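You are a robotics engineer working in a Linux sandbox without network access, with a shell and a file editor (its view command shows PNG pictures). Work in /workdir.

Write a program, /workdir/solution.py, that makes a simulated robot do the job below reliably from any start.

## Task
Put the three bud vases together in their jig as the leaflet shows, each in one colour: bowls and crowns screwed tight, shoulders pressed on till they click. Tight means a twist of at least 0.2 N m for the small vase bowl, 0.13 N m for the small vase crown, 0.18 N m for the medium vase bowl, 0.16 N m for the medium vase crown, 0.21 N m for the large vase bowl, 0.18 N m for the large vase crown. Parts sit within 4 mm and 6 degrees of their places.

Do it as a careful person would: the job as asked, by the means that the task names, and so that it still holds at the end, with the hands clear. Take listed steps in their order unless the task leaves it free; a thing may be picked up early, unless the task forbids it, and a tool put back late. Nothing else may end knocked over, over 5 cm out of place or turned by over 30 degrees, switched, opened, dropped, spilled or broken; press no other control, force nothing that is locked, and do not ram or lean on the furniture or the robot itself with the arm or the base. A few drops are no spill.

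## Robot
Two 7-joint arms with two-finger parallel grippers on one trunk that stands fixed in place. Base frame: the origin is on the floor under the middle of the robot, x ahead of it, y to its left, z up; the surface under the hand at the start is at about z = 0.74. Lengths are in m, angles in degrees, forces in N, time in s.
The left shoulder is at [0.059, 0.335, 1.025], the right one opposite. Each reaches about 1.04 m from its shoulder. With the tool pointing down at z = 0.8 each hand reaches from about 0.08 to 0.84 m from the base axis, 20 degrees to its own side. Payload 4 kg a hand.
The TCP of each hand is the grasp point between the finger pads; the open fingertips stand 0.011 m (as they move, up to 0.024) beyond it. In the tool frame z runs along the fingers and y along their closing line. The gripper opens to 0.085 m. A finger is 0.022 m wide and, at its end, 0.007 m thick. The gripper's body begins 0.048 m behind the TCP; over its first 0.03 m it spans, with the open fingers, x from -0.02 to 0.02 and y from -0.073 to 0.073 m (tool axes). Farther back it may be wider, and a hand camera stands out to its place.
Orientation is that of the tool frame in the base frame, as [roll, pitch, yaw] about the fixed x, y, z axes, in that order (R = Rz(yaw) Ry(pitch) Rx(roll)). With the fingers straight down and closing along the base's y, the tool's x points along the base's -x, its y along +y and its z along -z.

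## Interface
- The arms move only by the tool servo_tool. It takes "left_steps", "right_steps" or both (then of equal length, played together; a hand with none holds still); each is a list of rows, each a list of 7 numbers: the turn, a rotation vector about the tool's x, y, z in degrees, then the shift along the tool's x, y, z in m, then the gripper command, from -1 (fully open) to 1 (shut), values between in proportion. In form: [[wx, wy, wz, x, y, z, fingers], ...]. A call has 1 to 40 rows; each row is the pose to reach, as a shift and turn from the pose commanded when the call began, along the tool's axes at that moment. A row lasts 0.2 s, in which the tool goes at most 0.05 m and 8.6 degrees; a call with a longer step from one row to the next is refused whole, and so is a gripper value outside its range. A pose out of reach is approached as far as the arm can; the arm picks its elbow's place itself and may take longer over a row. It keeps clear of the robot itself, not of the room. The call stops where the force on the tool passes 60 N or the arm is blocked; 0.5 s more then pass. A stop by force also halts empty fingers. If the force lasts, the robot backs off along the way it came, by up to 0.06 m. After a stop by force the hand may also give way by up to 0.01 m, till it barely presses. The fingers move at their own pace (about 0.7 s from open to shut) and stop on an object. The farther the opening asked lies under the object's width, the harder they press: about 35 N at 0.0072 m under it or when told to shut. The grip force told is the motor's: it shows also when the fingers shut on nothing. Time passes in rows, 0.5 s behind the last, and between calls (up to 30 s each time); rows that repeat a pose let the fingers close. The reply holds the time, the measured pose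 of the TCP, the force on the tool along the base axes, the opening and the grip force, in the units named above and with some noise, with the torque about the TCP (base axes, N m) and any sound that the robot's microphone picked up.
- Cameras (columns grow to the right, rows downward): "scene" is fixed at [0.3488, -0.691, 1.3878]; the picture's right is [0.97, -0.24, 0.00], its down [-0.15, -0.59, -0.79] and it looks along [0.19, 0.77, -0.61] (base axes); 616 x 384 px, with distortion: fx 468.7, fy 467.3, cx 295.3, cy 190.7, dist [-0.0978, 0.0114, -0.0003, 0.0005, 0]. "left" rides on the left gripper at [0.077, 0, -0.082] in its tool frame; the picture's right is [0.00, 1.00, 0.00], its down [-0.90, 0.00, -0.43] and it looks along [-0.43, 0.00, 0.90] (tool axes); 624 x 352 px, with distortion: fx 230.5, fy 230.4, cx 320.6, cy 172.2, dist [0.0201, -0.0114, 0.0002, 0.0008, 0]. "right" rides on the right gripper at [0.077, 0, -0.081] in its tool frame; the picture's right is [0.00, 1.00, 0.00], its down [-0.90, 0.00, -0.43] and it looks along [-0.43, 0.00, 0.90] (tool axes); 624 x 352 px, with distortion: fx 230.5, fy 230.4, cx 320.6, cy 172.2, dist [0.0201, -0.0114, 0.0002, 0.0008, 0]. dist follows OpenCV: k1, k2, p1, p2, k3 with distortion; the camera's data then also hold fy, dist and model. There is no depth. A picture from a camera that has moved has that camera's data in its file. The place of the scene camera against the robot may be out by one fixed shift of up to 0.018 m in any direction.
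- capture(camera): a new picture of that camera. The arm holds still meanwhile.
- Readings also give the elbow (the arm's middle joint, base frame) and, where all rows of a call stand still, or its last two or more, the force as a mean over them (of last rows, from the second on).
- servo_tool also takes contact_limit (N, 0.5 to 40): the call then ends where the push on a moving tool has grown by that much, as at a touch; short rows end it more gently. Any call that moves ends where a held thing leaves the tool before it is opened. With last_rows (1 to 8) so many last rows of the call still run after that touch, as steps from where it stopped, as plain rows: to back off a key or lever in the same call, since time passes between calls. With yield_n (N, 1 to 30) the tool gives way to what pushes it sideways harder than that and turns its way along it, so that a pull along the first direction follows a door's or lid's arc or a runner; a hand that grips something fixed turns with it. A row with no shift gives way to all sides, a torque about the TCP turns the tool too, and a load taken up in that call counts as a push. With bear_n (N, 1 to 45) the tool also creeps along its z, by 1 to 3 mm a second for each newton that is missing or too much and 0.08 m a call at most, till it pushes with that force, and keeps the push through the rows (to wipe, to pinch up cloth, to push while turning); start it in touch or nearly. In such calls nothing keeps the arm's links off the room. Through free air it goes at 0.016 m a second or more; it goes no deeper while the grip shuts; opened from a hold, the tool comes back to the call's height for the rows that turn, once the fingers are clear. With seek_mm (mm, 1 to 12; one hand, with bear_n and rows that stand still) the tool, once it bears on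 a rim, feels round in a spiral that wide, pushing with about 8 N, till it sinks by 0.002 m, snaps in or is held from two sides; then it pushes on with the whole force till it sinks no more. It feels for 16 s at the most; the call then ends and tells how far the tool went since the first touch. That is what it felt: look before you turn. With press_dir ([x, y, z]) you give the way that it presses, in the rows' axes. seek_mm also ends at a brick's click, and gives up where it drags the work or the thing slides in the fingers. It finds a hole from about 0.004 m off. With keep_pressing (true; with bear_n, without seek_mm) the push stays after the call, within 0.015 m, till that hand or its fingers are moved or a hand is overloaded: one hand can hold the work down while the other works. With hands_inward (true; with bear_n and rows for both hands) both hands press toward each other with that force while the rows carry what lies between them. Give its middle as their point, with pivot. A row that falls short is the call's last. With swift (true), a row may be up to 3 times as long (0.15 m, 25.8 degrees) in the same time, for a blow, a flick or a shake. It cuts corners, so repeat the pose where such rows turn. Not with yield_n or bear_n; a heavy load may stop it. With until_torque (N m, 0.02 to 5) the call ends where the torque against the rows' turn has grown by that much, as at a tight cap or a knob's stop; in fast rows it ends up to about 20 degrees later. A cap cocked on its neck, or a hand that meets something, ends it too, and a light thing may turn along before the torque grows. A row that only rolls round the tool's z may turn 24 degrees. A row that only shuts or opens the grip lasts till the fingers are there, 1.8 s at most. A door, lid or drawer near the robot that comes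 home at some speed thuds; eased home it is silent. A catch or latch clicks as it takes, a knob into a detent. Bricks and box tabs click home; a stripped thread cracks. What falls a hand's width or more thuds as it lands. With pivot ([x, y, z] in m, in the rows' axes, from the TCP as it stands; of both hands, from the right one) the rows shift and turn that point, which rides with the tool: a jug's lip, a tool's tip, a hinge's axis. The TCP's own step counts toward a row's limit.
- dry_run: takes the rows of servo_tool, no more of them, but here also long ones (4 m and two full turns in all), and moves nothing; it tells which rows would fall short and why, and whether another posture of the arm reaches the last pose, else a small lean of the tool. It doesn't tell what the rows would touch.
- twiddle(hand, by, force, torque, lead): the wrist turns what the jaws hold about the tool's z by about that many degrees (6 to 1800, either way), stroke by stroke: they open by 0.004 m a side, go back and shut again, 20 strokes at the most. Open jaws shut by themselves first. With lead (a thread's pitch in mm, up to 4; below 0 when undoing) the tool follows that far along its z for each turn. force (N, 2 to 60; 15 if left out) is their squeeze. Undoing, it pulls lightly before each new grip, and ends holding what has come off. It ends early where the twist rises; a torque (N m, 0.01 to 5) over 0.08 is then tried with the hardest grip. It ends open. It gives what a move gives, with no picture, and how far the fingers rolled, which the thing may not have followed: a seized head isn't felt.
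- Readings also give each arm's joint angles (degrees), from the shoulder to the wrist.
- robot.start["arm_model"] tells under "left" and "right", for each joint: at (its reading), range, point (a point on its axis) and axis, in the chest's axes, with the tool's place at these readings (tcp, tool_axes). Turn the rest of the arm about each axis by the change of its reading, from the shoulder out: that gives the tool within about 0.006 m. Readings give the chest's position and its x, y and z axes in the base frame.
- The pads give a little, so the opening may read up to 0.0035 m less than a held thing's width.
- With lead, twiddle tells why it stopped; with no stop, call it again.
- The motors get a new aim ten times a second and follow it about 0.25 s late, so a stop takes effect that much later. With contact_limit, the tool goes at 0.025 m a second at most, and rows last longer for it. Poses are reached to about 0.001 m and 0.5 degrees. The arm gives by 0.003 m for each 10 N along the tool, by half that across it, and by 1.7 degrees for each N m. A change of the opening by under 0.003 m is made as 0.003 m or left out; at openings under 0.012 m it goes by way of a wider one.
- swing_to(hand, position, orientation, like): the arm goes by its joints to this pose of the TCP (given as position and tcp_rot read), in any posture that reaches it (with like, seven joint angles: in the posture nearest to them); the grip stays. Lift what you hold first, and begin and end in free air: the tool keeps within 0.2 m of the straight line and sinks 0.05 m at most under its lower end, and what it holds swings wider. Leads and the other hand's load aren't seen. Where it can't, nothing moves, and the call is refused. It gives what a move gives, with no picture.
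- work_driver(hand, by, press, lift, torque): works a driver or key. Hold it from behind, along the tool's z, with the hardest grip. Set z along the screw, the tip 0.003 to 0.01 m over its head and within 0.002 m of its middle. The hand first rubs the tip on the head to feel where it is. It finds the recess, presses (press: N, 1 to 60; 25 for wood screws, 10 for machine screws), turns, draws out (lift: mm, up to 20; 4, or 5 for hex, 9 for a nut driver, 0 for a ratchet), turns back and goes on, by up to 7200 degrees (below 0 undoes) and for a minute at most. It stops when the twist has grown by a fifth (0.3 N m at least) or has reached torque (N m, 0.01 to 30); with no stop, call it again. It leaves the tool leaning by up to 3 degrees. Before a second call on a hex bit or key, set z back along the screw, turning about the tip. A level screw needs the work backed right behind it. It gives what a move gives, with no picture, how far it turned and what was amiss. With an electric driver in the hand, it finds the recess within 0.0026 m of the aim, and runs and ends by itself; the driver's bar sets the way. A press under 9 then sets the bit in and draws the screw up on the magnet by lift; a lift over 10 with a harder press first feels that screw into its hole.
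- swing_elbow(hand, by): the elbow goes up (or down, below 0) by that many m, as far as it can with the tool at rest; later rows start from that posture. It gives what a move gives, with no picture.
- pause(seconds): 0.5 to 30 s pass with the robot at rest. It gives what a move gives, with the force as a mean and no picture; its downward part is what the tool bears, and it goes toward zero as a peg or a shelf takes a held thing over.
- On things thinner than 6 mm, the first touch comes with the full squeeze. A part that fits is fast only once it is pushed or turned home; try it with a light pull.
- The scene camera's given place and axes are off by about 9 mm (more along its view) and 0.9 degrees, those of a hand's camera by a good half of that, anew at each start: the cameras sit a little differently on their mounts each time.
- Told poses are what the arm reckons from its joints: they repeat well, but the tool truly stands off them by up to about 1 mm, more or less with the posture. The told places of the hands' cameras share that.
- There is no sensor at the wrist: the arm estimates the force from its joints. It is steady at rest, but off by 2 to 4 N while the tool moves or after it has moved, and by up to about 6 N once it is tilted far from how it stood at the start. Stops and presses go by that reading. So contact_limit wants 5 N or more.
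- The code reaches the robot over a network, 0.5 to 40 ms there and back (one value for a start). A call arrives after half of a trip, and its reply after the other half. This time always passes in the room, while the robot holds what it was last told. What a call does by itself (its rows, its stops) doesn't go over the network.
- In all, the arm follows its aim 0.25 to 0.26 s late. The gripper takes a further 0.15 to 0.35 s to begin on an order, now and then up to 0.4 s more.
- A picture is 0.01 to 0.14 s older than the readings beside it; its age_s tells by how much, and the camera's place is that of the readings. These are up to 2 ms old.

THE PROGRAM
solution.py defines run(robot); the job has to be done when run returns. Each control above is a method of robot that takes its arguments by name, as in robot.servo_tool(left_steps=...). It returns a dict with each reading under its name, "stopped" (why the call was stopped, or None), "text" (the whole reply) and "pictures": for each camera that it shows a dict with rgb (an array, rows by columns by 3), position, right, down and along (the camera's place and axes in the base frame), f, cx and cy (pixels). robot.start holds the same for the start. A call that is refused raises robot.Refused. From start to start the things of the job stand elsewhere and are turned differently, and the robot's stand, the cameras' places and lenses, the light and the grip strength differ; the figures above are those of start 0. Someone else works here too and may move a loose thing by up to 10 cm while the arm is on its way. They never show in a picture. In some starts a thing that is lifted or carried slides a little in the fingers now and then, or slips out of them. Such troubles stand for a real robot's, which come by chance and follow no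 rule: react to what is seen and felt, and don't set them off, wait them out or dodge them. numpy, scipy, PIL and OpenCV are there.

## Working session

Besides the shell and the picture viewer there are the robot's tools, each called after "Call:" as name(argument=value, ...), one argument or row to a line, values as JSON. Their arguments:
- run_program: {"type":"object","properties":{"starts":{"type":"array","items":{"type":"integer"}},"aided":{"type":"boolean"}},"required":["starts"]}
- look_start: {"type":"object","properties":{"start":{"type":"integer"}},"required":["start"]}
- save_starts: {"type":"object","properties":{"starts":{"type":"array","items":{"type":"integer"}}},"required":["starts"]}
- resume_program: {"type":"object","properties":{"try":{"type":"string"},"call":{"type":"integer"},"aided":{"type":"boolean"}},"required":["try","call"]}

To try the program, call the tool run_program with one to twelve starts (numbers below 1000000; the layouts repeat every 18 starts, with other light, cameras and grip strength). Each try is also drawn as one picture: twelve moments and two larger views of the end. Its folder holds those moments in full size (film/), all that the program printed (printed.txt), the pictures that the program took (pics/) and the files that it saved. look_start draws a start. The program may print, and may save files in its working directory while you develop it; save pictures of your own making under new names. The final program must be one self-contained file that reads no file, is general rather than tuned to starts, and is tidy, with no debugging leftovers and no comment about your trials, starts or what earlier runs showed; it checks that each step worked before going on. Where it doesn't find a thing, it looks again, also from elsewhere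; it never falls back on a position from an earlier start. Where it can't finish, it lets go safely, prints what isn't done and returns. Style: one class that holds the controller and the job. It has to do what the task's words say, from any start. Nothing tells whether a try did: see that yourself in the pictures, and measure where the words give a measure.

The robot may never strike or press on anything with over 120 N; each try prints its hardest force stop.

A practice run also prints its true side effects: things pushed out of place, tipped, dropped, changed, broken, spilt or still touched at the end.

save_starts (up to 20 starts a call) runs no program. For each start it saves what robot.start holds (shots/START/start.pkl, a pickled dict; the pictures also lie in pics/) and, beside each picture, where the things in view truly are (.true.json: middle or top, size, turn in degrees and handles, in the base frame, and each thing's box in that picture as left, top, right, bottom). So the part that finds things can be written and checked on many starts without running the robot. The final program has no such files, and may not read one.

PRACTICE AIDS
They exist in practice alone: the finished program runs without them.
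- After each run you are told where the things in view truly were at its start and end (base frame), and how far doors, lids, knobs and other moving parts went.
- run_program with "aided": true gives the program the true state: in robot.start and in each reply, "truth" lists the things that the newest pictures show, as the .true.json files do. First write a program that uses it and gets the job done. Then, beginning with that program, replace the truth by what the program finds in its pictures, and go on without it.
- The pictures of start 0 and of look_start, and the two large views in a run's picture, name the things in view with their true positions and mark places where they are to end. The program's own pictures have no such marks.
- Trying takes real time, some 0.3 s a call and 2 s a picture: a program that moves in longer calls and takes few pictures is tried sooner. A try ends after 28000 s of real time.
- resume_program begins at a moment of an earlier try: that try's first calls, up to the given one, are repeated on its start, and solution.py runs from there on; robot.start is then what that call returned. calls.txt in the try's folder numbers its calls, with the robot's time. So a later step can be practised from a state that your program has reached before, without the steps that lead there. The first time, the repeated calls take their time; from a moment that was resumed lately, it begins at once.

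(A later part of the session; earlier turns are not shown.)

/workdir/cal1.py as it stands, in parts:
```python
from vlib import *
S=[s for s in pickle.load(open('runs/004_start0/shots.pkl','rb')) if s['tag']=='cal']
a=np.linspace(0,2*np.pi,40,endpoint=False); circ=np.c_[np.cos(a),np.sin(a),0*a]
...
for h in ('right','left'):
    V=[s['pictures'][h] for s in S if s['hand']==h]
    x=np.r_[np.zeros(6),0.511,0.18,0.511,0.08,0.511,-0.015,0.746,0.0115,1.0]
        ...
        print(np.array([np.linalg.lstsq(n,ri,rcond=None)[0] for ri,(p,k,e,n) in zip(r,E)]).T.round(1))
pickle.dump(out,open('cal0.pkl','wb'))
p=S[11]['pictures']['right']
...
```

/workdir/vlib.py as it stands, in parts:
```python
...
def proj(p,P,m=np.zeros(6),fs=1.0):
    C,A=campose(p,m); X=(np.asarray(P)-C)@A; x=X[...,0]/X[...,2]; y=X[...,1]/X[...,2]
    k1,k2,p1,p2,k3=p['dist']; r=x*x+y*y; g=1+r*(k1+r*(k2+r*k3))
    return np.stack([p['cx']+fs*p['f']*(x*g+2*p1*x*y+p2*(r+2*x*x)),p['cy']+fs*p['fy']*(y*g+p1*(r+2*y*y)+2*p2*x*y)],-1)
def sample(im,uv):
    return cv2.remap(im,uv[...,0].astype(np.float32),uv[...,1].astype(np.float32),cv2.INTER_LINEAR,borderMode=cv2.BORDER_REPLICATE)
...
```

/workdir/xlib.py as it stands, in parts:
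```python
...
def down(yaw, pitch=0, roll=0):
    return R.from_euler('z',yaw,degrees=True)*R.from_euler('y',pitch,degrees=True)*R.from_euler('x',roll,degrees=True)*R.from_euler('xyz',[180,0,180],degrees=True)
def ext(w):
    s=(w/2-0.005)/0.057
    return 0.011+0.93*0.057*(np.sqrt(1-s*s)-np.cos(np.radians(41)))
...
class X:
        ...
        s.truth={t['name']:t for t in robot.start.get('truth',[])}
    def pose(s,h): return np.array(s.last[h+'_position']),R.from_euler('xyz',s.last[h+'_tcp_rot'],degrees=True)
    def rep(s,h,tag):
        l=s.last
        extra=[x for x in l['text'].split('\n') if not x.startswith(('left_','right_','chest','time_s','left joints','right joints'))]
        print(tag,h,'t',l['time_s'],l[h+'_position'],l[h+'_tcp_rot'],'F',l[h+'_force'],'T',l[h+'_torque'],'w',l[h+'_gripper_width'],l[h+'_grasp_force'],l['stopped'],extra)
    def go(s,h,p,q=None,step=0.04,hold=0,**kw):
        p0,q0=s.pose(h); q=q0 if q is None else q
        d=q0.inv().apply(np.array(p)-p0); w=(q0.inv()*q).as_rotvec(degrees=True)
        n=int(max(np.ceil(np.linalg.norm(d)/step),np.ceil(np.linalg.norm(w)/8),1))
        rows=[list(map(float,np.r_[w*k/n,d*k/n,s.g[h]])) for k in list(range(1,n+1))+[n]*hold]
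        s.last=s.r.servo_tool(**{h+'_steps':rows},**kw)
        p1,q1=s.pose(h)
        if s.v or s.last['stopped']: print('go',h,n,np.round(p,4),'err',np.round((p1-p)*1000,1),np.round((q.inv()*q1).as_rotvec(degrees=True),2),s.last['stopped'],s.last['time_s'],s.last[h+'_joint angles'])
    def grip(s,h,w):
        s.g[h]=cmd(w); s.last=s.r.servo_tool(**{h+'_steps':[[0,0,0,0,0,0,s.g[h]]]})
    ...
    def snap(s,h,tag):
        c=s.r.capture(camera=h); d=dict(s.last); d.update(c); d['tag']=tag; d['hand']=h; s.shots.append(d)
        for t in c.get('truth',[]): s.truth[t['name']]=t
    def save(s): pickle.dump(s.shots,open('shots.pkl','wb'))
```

View /workdir/v/a.png

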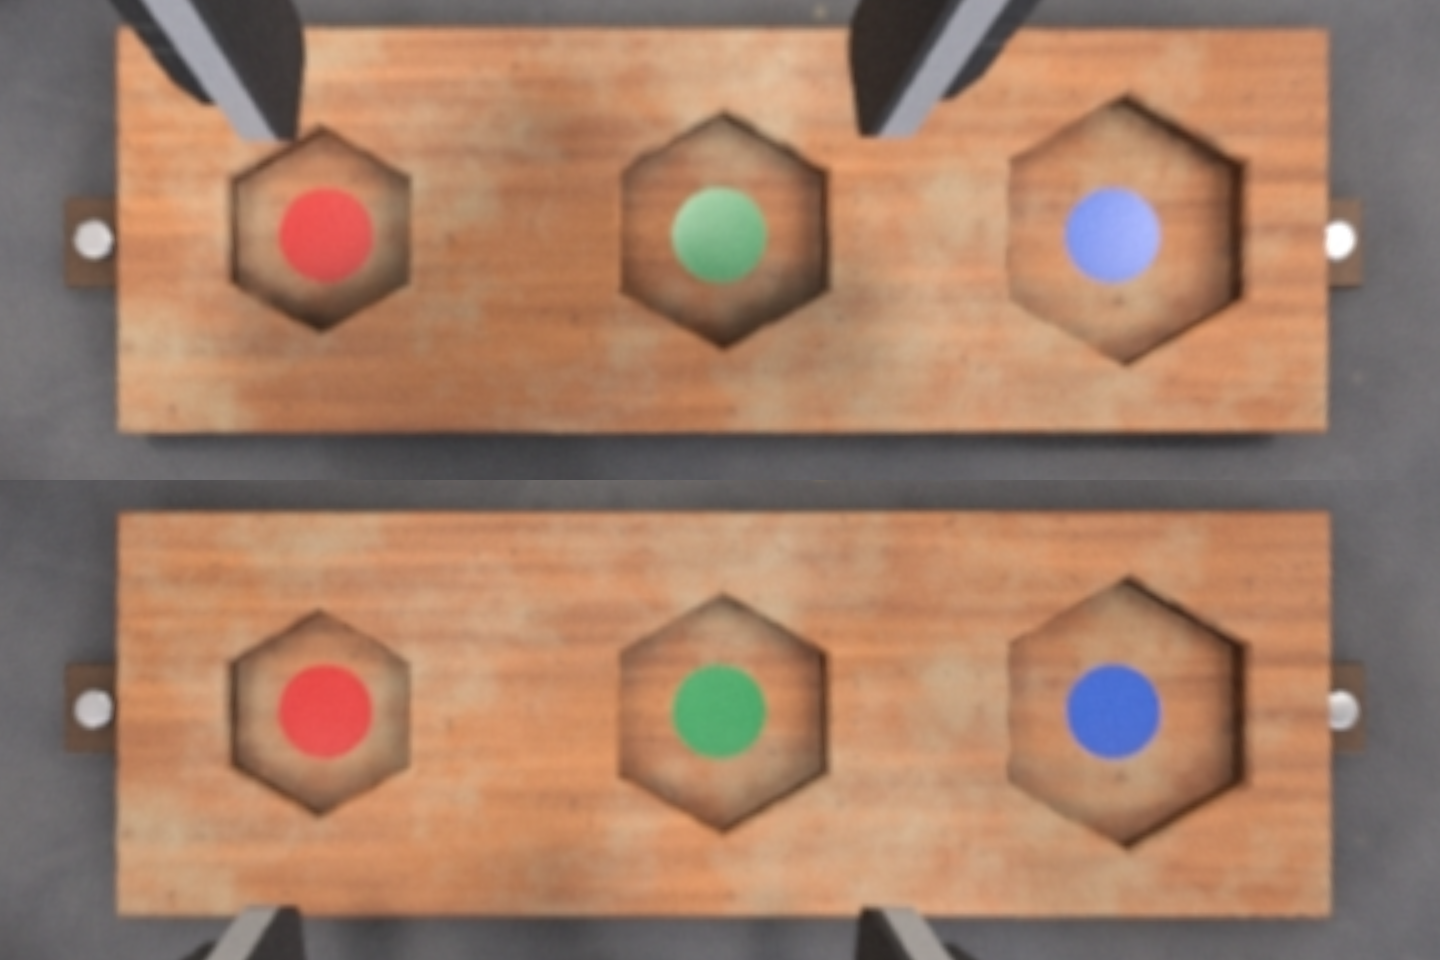

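```bash
cd /workdir
cat > side.py <<'E'
from vlib import *
cal=pickle.load(open('cal0.pkl','rb'))
S=[s for s in pickle.load(open('runs/004_start0/shots.pkl','rb')) if s['tag'].endswith('side')]
T={t['name']:t for s in S for t in s['truth']}
import json
for t in json.load(open('shots/0/pics/000_scene.true.json'))['things']: T[t['name']]=t
L={}
for s in S:
    n=s['tag'][:-5]; h=s['hand']; o='left' if h=='right' else 'right'; p=s['pictures'][h]; H=T[n]['size'][2]
    c=np.array(s[o+'_position']); z0=0.975-H/2; res=0.000125
    Z,X=np.meshgrid(np.arange(z0+0.072,z0-0.006,-res),np.arange(-0.036,0.036,res),indexing='ij')
    im=sample(p['rgb'],proj(p,np.stack([c[0]+X,X*0+c[1],Z],-1),cal[h][:6]))[...,::-1].copy()
    for k in range(-30,31,10): cv2.line(im,(int((k+36)*8),0),(int((k+36)*8),700),(255,255,0),1)
    for k in range(0,71,10): cv2.line(im,(0,int((72-k)*8)),(600,int((72-k)*8)),(255,255,0),1); cv2.putText(im,str(k),(0,int((72-k)*8)),0,.4,(0,0,255))
    L[n]=im
cv2.imwrite('v/a.png',np.vstack([np.hstack([L[a+' vase foot'] for a in('small','medium','large')]),np.hstack([L[a+' vase shoulder'][140:] for a in('small','medium','large')])]))
cv2.imwrite('v/b.png',np.vstack([np.hstack([L[a+' vase bowl'][190:] for a in('small','medium','large')]),np.hstack([L['medium vase stem'][280:,144:432],L['large vase stem'][280:,144:432],L['small vase crown'][280:],L['medium vase crown'][280:]])]))
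E
python3 side.py
```

```text
Traceback (most recent call last):
  File "/workdir/side.py", line 16, in <module>
    cv2.imwrite('v/a.png',np.vstack([np.hstack([L[a+' vase foot'] for a in('small','medium','large')]),np.hstack([L[a+' vase shoulder'][140:] for a in('small','medium','large')])]))
                                     ~~~~~~~~~^^^^^^^^^^^^^^^^^^^^^^^^^^^^^^^^^^^^^^^^^^^^^^^^^^^^^^^^
ValueError: all the input array dimensions except for the concatenation axis must match exactly, but along dimension 0, the array at index 0 has size 625 and the array at index 1 has size 624
```

View /workdir/v/a.png

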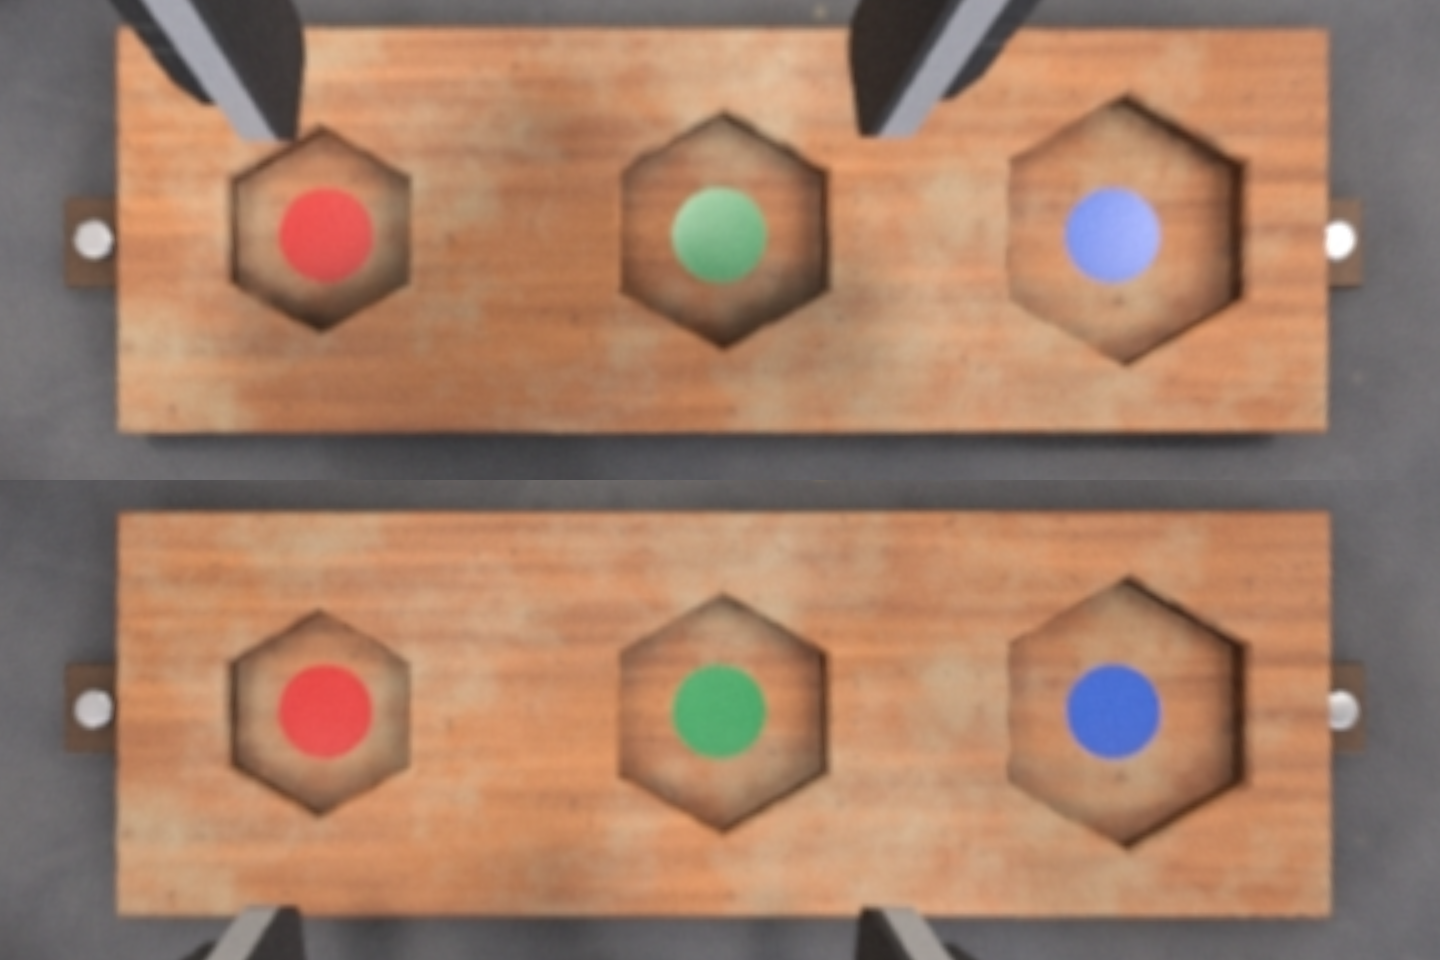

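View /workdir/v/b.png

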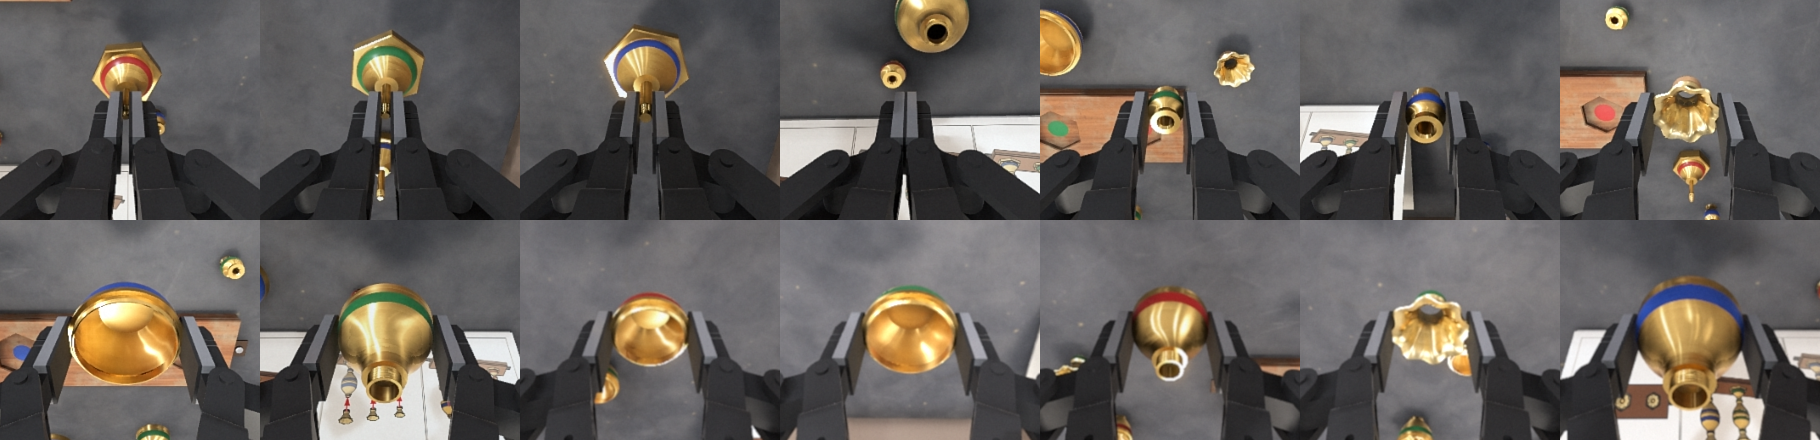

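```bash
cd /workdir && rm v/*.png; sed -i 's/np.arange(z0+0.072,z0-0.006,-res),np.arange(-0.036,0.036,res)/z0+0.072-res*np.arange(624),-0.036+res*np.arange(576)/' side.py && python3 side.py
```

```text
(no output)
```

View /workdir/v/a.png

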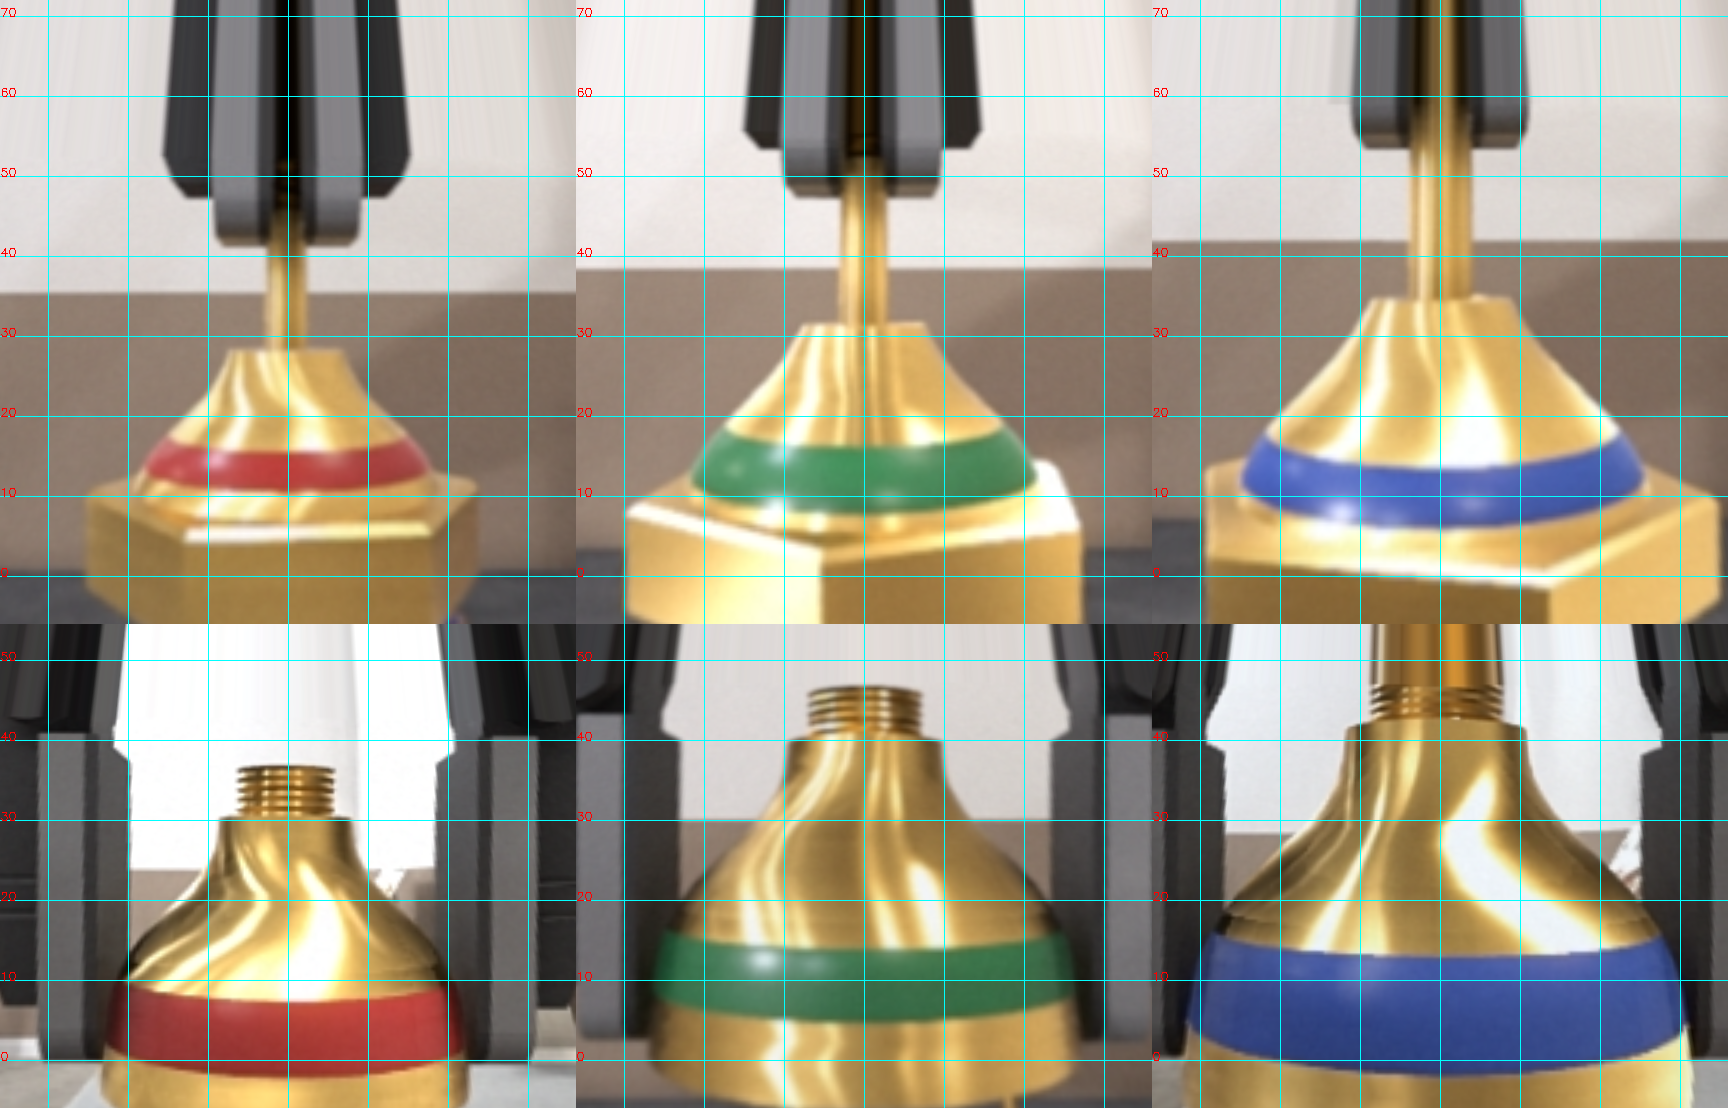

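View /workdir/v/b.png

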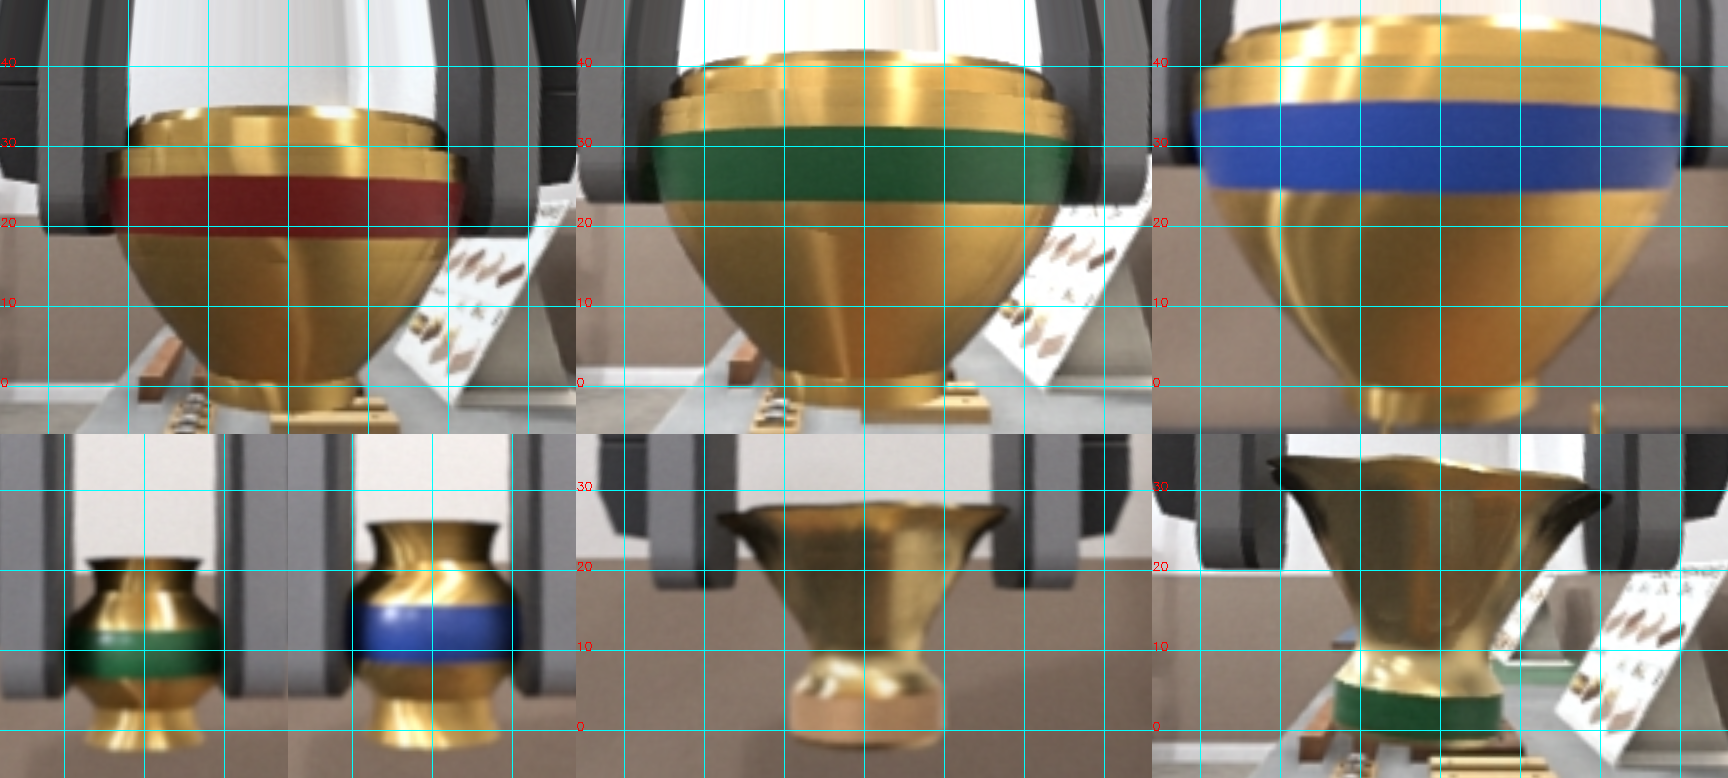

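```bash
cd /workdir
cat > solution.py <<'E'
import sys; sys.path.insert(0,'/workdir')
from xlib import *
def run(robot):
    x=X(robot,False)
    J={'left':np.array([0.5112,0.0802]),'right':np.array([0.5118,0.0798])}
    def tr(h):
        x.snap(h,'t'); print('   ',[(t['name'][12:],t['centre'],t['yaw'],t['tilt']) for t in x.shots[-1]['truth'] if t['name'].startswith('medium') and abs(t['centre'][0]-0.511)<0.03])
    def fine(h,p,q):
        for k in range(4):
            x.go(h,p,q,hold=2)
            if np.linalg.norm((x.pose(h)[0]-p)[:2])<0.0004: break
    def pick(h,n,w,tip,q):
        c=x.truth[n]['centre']; x.grip(h,min(0.085,w+0.02)); x.go(h,[c[0],c[1],0.92],q); x.snap(h,'pre'); c=x.truth[n]['centre']
        z=0.74+tip+ext(w); x.go(h,[c[0],c[1],z+0.04],q); fine(h,np.array([c[0],c[1],z]),q); x.grip(h,0); x.rep(h,n); off=x.pose(h)[0][2]-0.74
        x.go(h,[c[0],c[1],0.92],q); return off
    def lower(h,off,z0,z1,q):
        x.go(h,np.r_[J[h],0.92],q); x.go(h,np.r_[J[h],z0+off+0.005],q); fine(h,np.r_[J[h],z0+off+0.004],q); x.rep(h,'hover')
        x.go(h,np.r_[J[h],z1+off-0.003],q,step=0.002,contact_limit=6); x.rep(h,'down'); print('   bottom z',round(x.pose(h)[0][2]-off,4),'want',z1); tr(h)
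    def away(h,w):
        x.grip(h,w+0.015); p,q=x.pose(h); x.go(h,[p[0],p[1],0.93],q); tr(h)
    try:
        x.go('right',[0.45,-0.35,1.0],down(-30))
        h='left'; off=pick(h,'medium vase foot',0.006,0.040,down(53)); lower(h,off,0.756,0.750,down(60)); away(h,0.006)
        off=pick(h,'medium vase stem',0.021,0.005,down(60)); lower(h,off,0.811,0.7813,down(60)); away(h,0.021)
        x.go(h,[0.45,0.35,1.0],down(30))
        h='right'; off=pick(h,'medium vase bowl',0.052,0.022,down(-20)); lower(h,off,0.811,0.804,down(-20))
        for k in range(6):
            x.last=robot.servo_tool(right_steps=[[0,0,10*j,0,0,0,1] for j in range(1,5)],bear_n=5,until_torque=0.15); x.rep(h,'turn'); print('   bottom z',round(x.pose(h)[0][2]-off,4))
        tr(h)
        for k in range(3):
            x.last=robot.twiddle(hand=h,by=1080,lead=1.0,torque=0.3); x.rep(h,'twiddle'); print('   bottom z',round(x.pose(h)[0][2]-off,4)); tr(h)
    finally: x.save()
E
```

```text
(no output)
```

Call:
run_program(
  starts=[0],
  aided=true,
)

```text
start 0: the program ran to its end; ended at 88 s after 69 calls; force stops 0; side effects: bud stem medium is still touched; picture: runs/006_start0/film.png
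truly, at the start (base frame, m): small vase foot middle [0.601, 0.28, 0.768], turned -175.0 degrees; small vase stem middle [0.731, 0.115, 0.75], turned -30.0 degrees; medium vase foot middle [0.451, 0.522, 0.771], turned 143.0 degrees; medium vase stem middle [0.401, 0.209, 0.751], turned -35.0 degrees; large vase foot middle [0.605, 0.516, 0.774], turned 167.0 degrees; large vase stem middle [0.699, 0.312, 0.753], turned -122.0 degrees; small vase bowl middle [0.584, -0.223, 0.757], turned -63.0 degrees; small vase shoulder middle [0.328, -0.147, 0.759], turned 110.0 degrees; small vase crown middle [0.424, 0.275, 0.754], turned -124.0 degrees; medium vase bowl middle [0.736, -0.286, 0.759], turned -36.0 degrees; medium vase shoulder middle [0.644, 0.111, 0.762], turned -32.0 degrees; medium vase crown middle [0.47, -0.264, 0.755], turned 97.0 degrees; large vase bowl middle [0.394, 0.105, 0.761], turned -100.0 degrees; large vase shoulder middle [0.714, -0.013, 0.764], turned 160.0 degrees; large vase crown middle [0.85, 0.382, 0.757], turned -146.0 degrees
truly, at the end (base frame, m): small vase foot middle [0.601, 0.28, 0.768], turned -175.0 degrees; small vase stem middle [0.731, 0.115, 0.75], turned -30.0 degrees; medium vase foot middle [0.435, 0.58, 0.771], turned 136.0 degrees; medium vase stem middle [0.518, 0.066, 0.761], turned -97.0 degrees; large vase stem middle [0.699, 0.312, 0.753], turned -122.0 degrees; small vase bowl middle [0.584, -0.223, 0.757], turned -63.0 degrees; small vase shoulder middle [0.328, -0.147, 0.759], turned 110.0 degrees; small vase crown middle [0.424, 0.275, 0.754], turned -124.0 degrees; medium vase bowl middle [0.6, 0.077, 0.759], turned -46.0 degrees; medium vase shoulder middle [0.644, 0.111, 0.762], turned -32.0 degrees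; medium vase crown middle [0.47, -0.264, 0.755], turned 97.0 degrees; large vase bowl middle [0.394, 0.105, 0.761], turned -100.0 degrees; large vase shoulder middle [0.714, -0.013, 0.764], turned 160.0 degrees; large vase crown middle [0.85, 0.382, 0.757], turned -146.0 degrees; leaflet middle [0.876, 0.08, 0.873], turned -90.0 degrees
5, 0.074, 0.761], -42.0, 0)]
turn right t 75.0 [0.5123, 0.0801, 0.8179] [-180.0, 0.0, 120.1] F [0.5, -0.9, 0.0] T [0.18, 0.06, 0.03] w 0.0 28.0 None []
   bottom z 0.7757
turn right t 77.1 [0.512, 0.0798, 0.7996] [179.9, 0.2, 79.6] F [0.1, -1.4, -1.4] T [0.27, 0.12, 0.12] w 0.0 27.3 None []
   bottom z 0.7574
turn right t 78.7 [0.5127, 0.081, 0.7905] [179.8, -0.2, 39.7] F [1.3, -1.4, 3.0] T [0.31, 0.07, -0.04] w 0.0 27.1 None []
   bottom z 0.7483
turn right t 80.1 [0.5139, 0.0805, 0.7905] [179.9, -0.7, 18.7] F [-0.2, -1.5, -0.5] T [0.39, 0.07, -0.09] w 0.0 27.5 stopped in row 3 (right hand): the torque grew by the amount asked; the commanded pose is now the measured one ['stopped in row 3 (right hand): the torque grew by the amount asked; the commanded pose is now the measured one']
   bottom z 0.7483
turn right t 81.2 [0.514, 0.0821, 0.7903] [-179.8, -0.8, 6.5] F [1.0, -1.1, -1.2] T [0.24, 0.32, -0.04] w 0.0 27.0 stopped in row 3 (right hand): the torque grew by the amount asked; the commanded pose is now the measured one ['stopped in row 3 (right hand): the torque grew by the amount asked; the commanded pose is now the measured one']
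   bottom z 0.7481
turn right t 82.1 [0.5152, 0.0818, 0.7906] [-179.8, -0.8, 3.4] F [0.6, -1.2, -0.3] T [0.18, 0.15, 0.08] w 0.0 27.3 stopped in row 2 (right hand): the torque grew by the amount asked; the commanded pose is now the measured one ['stopped in row 2 (right hand): the torque grew by the amount asked; the commanded pose is now the measured one']
   bottom z 0.7484
    [('stem', [0.518, 0.066, 0.761], -97.0, 0)]
twiddle right t 84.2 [0.5152, 0.082, 0.7906] [-179.7, -0.8, 3.4] F [0.6, -1.2, -0.6] T [0.19, 0.15, 0.08] w 0.0 27.4 the jaws are shut, and hold nothing ['fingers rolled: 0.0', 'strokes: 0', 'stopped: the jaws are shut, and hold nothing']
   bottom z 0.7484
    [('stem', [0.518, 0.066, 0.761], -97.0, 0)]
twiddle right t 86.2 [0.5152, 0.082, 0.7906] [-179.7, -0.8, 3.4] F [0.6, -1.2, -0.6] T [0.18, 0.15, 0.09] w 0.0 27.4 the jaws are shut, and hold nothing ['fingers rolled: 0.0', 'strokes: 0', 'stopped: the jaws are shut, and hold nothing']
   bottom z 0.7484
    [('stem', [0.518, 0.066, 0.761], -97.0, 0)]
twiddle right t 88.3 [0.5152, 0.082, 0.7906] [-179.7, -0.8, 3.4] F [0.6, -1.2, -0.6] T [0.18, 0.15, 0.08] w 0.0 27.9 the jaws are shut, and hold nothing ['fingers rolled: 0.0', 'strokes: 0', 'stopped: the jaws are shut, and hold nothing']
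   bottom z 0.7484
    [('stem', [0.518, 0.066, 0.761], -97.0, 0)]
```

```bash
cd /workdir && cat runs/006_start0/printed.txt | head -24
```

```text
medium vase foot left t 13.0 [0.4506, 0.5223, 0.804] [-180.0, 0.0, -127.0] F [-0.9, -1.2, 1.9] T [0.13, -0.29, 0.1] w 0.0 27.8 None []
hover left t 23.0 [0.5116, 0.0801, 0.8237] [179.9, -0.2, -120.0] F [0.0, 0.1, 0.7] T [-0.19, -0.15, 0.02] w 0.0 28.4 None []
down left t 25.0 [0.5111, 0.0804, 0.8113] [179.9, -0.2, -120.0] F [0.5, 0.1, 0.8] T [-0.14, 0.06, -0.05] w 0.0 28.1 None []
   bottom z 0.7473 want 0.75
    []
    []
medium vase stem left t 35.3 [0.401, 0.2086, 0.7691] [-180.0, -0.2, -120.0] F [0.0, -0.3, 0.6] T [-0.16, -0.18, -0.02] w 0.0208 34.7 None []
hover left t 43.8 [0.5106, 0.0797, 0.8445] [-180.0, 0.0, -120.1] F [0.0, -0.8, 0.0] T [0.03, -0.02, 0.03] w 0.0208 34.6 None []
down left t 48.2 [0.5109, 0.0808, 0.8073] [-180.0, 0.1, -120.1] F [0.8, -0.5, 2.4] T [-0.08, 0.06, 0.03] w 0.0208 35.0 None []
   bottom z 0.7782 want 0.7813
    [('stem', [0.511, 0.081, 0.79], -39.0, 3)]
    [('stem', [0.525, 0.074, 0.761], -42.0, 0)]
medium vase bowl right t 63.9 [0.7363, -0.2864, 0.7822] [179.7, -0.4, 159.9] F [0.4, -1.6, -1.7] T [0.35, 0.12, 0.01] w 0.0517 34.7 None []
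go right 11 [0.5118 0.0798 0.92  ] err [ 54.4 -90.8   1.2] [ 0.3 -0.  -0.3] stopped in row 9 (right hand): the held thing left the tool; the commanded pose is now the measured one 67.7 [13.8, 52.4, -45.1, 60.4, 34.9, 79.6, 107.7]
hover right t 70.4 [0.5118, 0.0799, 0.8568] [-180.0, -0.1, 160.3] F [-0.1, -0.8, -0.3] T [0.26, 0.14, -0.02] w 0.0 27.4 None []
down right t 72.4 [0.5119, 0.08, 0.8429] [-179.9, 0.2, 159.9] F [1.0, -1.0, -0.5] T [0.15, 0.22, -0.03] w 0.0 27.4 None []
   bottom z 0.8007 want 0.804
    [('stem', [0.525, 0.074, 0.761], -42.0, 0)]
turn right t 75.0 [0.5123, 0.0801, 0.8179] [-180.0, 0.0, 120.1] F [0.5, -0.9, 0.0] T [0.18, 0.06, 0.03] w 0.0 28.0 None []
   bottom z 0.7757
turn right t 77.1 [0.512, 0.0798, 0.7996] [179.9, 0.2, 79.6] F [0.1, -1.4, -1.4] T [0.27, 0.12, 0.12] w 0.0 27.3 None []
   bottom z 0.7574
turn right t 78.7 [0.5127, 0.081, 0.7905] [179.8, -0.2, 39.7] F [1.3, -1.4, 3.0] T [0.31, 0.07, -0.04] w 0.0 27.1 None []
   bottom z 0.7483
```

```bash
cd /workdir
cat > mech.py <<'E'
from xlib import *
class M(X):
    J={'left':np.array([0.5112,0.0802]),'right':np.array([0.5118,0.0798])}
    def tr(x,h):
        x.snap(h,'t'); print('   ',[(t['name'][12:],t['centre'],t['yaw'],t['tilt']) for t in x.shots[-1]['truth'] if t['name'].startswith('medium') and abs(t['centre'][0]-0.511)<0.03])
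    def fine(x,h,p,q):
        for k in range(4):
            x.go(h,p,q,hold=2)
            if np.linalg.norm((x.pose(h)[0]-p)[:2])<0.0004: break
    def pick(x,h,n,w,tip,qf):
        for k in range(4):
            p,q=x.pose(h); x.grip(h,min(0.085,w+0.02)); x.go(h,[p[0],p[1],0.93],q); x.snap(h,'pre'); t=x.truth[n]; c=t['centre']; q=qf(t['yaw']); print('truth',t)
            x.go(h,[c[0],c[1],0.93],q)
            z=0.74+tip+ext(w); x.go(h,[c[0],c[1],z+0.04],q); x.snap(h,'near')
            if x.truth[n]['centre']!=c: print('moved'); continue
            x.fine(h,np.array([c[0],c[1],z]),q); x.snap(h,'at'); x.grip(h,0); x.rep(h,n); off=x.pose(h)[0][2]-0.74
            if x.last[h+'_gripper_width']<0.003: continue
            x.snap(h,n+' table'); x.go(h,[c[0],c[1],0.92],q); return off
    def bring(x,h,n,w,tip,qf,q,z0,z1):
        for k in range(4):
            off=x.pick(h,n,w,tip,qf)
            x.go(h,np.r_[x.J[h],0.92],q); x.go(h,np.r_[x.J[h],z0+off+0.005],q); x.fine(h,np.r_[x.J[h],z0+off+0.004],q); x.rep(h,'hover'); x.snap(h,n+' hover')
            if x.last[h+'_gripper_width']>0.003: break
        x.go(h,np.r_[x.J[h],z1+off-0.003],q,step=0.002,contact_limit=6); x.rep(h,'down'); print('   bottom z',round(x.pose(h)[0][2]-off,4),'want',z1); x.tr(h); return off
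    def away(x,h,w):
        x.grip(h,w+0.015); p,q=x.pose(h); x.go(h,[p[0],p[1],0.93],q); x.tr(h)
E
cat > solution.py <<'E'
import sys; sys.path.insert(0,'/workdir')
from mech import *
def run(robot):
    x=M(robot,False)
    try:
        x.go('right',[0.45,-0.35,1.0],down(-30))
        h='left'; off=x.bring(h,'medium vase foot',0.006,0.040,lambda y:down(60+(y%60)-30),down(60),0.756,0.750); x.away(h,0.006)
        off=x.bring(h,'medium vase stem',0.021,0.005,lambda y:down(60),down(60),0.811,0.7813); x.away(h,0.021)
        x.go(h,[0.45,0.35,1.0],down(30))
        h='right'; off=x.bring(h,'medium vase bowl',0.052,0.022,lambda y:down(-20),down(-20),0.811,0.804)
        for k in range(6):
            x.last=robot.servo_tool(right_steps=[[0,0,10*j,0,0,0,1] for j in range(1,5)],bear_n=5,until_torque=0.15); x.rep(h,'turn'); print('   bottom z',round(x.pose(h)[0][2]-off,4))
        x.tr(h)
        for k in range(3):
            x.last=robot.twiddle(hand=h,by=1080,lead=1.0,torque=0.3); x.rep(h,'twiddle'); print('   bottom z',round(x.pose(h)[0][2]-off,4)); x.tr(h)
    finally: x.save()
E
```

```text
(no output)
```

Call:
run_program(
  starts=[0],
  aided=true,
)

```text
start 0: the program ran to its end; ended at 165 s after 148 calls; force stops 0; side effects: none; picture: runs/007_start0/film.png
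truly, at the start (base frame, m): small vase foot middle [0.601, 0.28, 0.768], turned -175.0 degrees; small vase stem middle [0.731, 0.115, 0.75], turned -30.0 degrees; medium vase foot middle [0.451, 0.522, 0.771], turned 143.0 degrees; medium vase stem middle [0.401, 0.209, 0.751], turned -35.0 degrees; large vase foot middle [0.605, 0.516, 0.774], turned 167.0 degrees; large vase stem middle [0.699, 0.312, 0.753], turned -122.0 degrees; small vase bowl middle [0.584, -0.223, 0.757], turned -63.0 degrees; small vase shoulder middle [0.328, -0.147, 0.759], turned 110.0 degrees; small vase crown middle [0.424, 0.275, 0.754], turned -124.0 degrees; medium vase bowl middle [0.736, -0.286, 0.759], turned -36.0 degrees; medium vase shoulder middle [0.644, 0.111, 0.762], turned -32.0 degrees; medium vase crown middle [0.47, -0.264, 0.755], turned 97.0 degrees; large vase bowl middle [0.394, 0.105, 0.761], turned -100.0 degrees; large vase shoulder middle [0.714, -0.013, 0.764], turned 160.0 degrees; large vase crown middle [0.85, 0.382, 0.757], turned -146.0 degrees
truly, at the end (base frame, m): small vase foot middle [0.601, 0.28, 0.768], turned -175.0 degrees; small vase stem middle [0.731, 0.115, 0.75], turned -30.0 degrees; medium vase foot middle [0.512, 0.08, 0.781], turned 150.0 degrees; medium vase stem middle [0.511, 0.08, 0.794], turned -40.0 degrees; large vase stem middle [0.699, 0.312, 0.753], turned -122.0 degrees; small vase bowl middle [0.584, -0.223, 0.757], turned -63.0 degrees; small vase shoulder middle [0.328, -0.147, 0.759], turned 110.0 degrees; small vase crown middle [0.424, 0.275, 0.754], turned -124.0 degrees; medium vase bowl middle [0.715, -0.369, 0.759], turned 15.0 degrees; medium vase shoulder middle [0.644, 0.111, 0.762], turned -32.0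 degrees; medium vase crown middle [0.47, -0.264, 0.755], turned 97.0 degrees; large vase bowl middle [0.394, 0.105, 0.761], turned -100.0 degrees; large vase shoulder middle [0.714, -0.013, 0.764], turned 160.0 degrees; large vase crown middle [0.85, 0.382, 0.757], turned -146.0 degrees; leaflet middle [0.876, 0.08, 0.873], turned -90.0 degrees
, -1.6] T [0.21, 0.13, -0.06] w 0.0 28.1 None []
down right t 148.4 [0.5119, 0.0802, 0.8562] [179.9, -0.1, 159.9] F [1.4, -0.8, -1.2] T [0.28, 0.34, 0.01] w 0.0 28.3 None []
   bottom z 0.8007 want 0.804
    [('foot', [0.511, 0.08, 0.781], 149.0, 0), ('stem', [0.511, 0.08, 0.794], -40.0, 0)]
turn right t 150.0 [0.5118, 0.08, 0.8438] [-179.8, -0.2, 120.0] F [1.2, -2.1, -1.2] T [0.42, 0.23, 0.04] w 0.0 28.0 None []
   bottom z 0.7883
turn right t 151.6 [0.5127, 0.0803, 0.8349] [179.9, -0.1, 79.8] F [-0.2, -4.1, 3.7] T [0.39, 0.0, 0.07] w 0.0 25.0 None []
   bottom z 0.7794
turn right t 153.2 [0.5134, 0.0801, 0.8352] [-179.8, -0.4, 39.6] F [3.6, -2.6, 3.7] T [0.48, 0.52, 0.0] w 0.0 24.8 None []
   bottom z 0.7797
turn right t 154.8 [0.5137, 0.0801, 0.8352] [-179.6, -0.4, -0.3] F [0.7, -3.5, 5.3] T [0.05, 0.35, 0.0] w 0.0 25.6 None []
   bottom z 0.7797
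turn right t 156.7 [0.5135, 0.0804, 0.8353] [-179.3, 0.1, -40.2] F [0.6, -1.7, -1.1] T [0.31, 0.16, 0.1] w 0.0 28.5 stopped in row 4 (right hand): the torque grew by the amount asked; the commanded pose is now the measured one ['stopped in row 4 (right hand): the torque grew by the amount asked; the commanded pose is now the measured one']
   bottom z 0.7798
turn right t 158.5 [0.5151, 0.0805, 0.8353] [-179.4, 0.6, -80.3] F [0.0, -2.4, 6.3] T [0.21, 0.05, 0.09] w 0.0 27.8 None []
   bottom z 0.7798
    [('foot', [0.512, 0.08, 0.781], 150.0, 0), ('stem', [0.511, 0.08, 0.794], -40.0, 0)]
twiddle right t 160.6 [0.5142, 0.0799, 0.835] [-179.5, 0.6, -80.1] F [0.3, -1.2, -1.1] T [0.33, 0.08, 0.02] w 0.0 28.0 the jaws are shut, and hold nothing ['fingers rolled: 0.0', 'strokes: 0', 'stopped: the jaws are shut, and hold nothing']
   bottom z 0.7795
    [('foot', [0.512, 0.08, 0.781], 150.0, 0), ('stem', [0.511, 0.08, 0.794], -40.0, 0)]
twiddle right t 162.6 [0.5143, 0.08, 0.8351] [-179.5, 0.6, -80.1] F [0.5, -1.1, -1.6] T [0.33, 0.06, 0.01] w 0.0 27.8 the jaws are shut, and hold nothing ['fingers rolled: 0.0', 'strokes: 0', 'stopped: the jaws are shut, and hold nothing']
   bottom z 0.7796
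    [('foot', [0.512, 0.08, 0.781], 150.0, 0), ('stem', [0.511, 0.08, 0.794], -40.0, 0)]
twiddle right t 164.7 [0.5143, 0.08, 0.8351] [-179.5, 0.6, -80.1] F [0.5, -1.1, -1.6] T [0.31, 0.05, 0.02] w 0.0 28.5 the jaws are shut, and hold nothing ['fingers rolled: 0.0', 'strokes: 0', 'stopped: the jaws are shut, and hold nothing']
   bottom z 0.7796
    [('foot', [0.512, 0.08, 0.781], 150.0, 0), ('stem', [0.511, 0.08, 0.794], -40.0, 0)]
```

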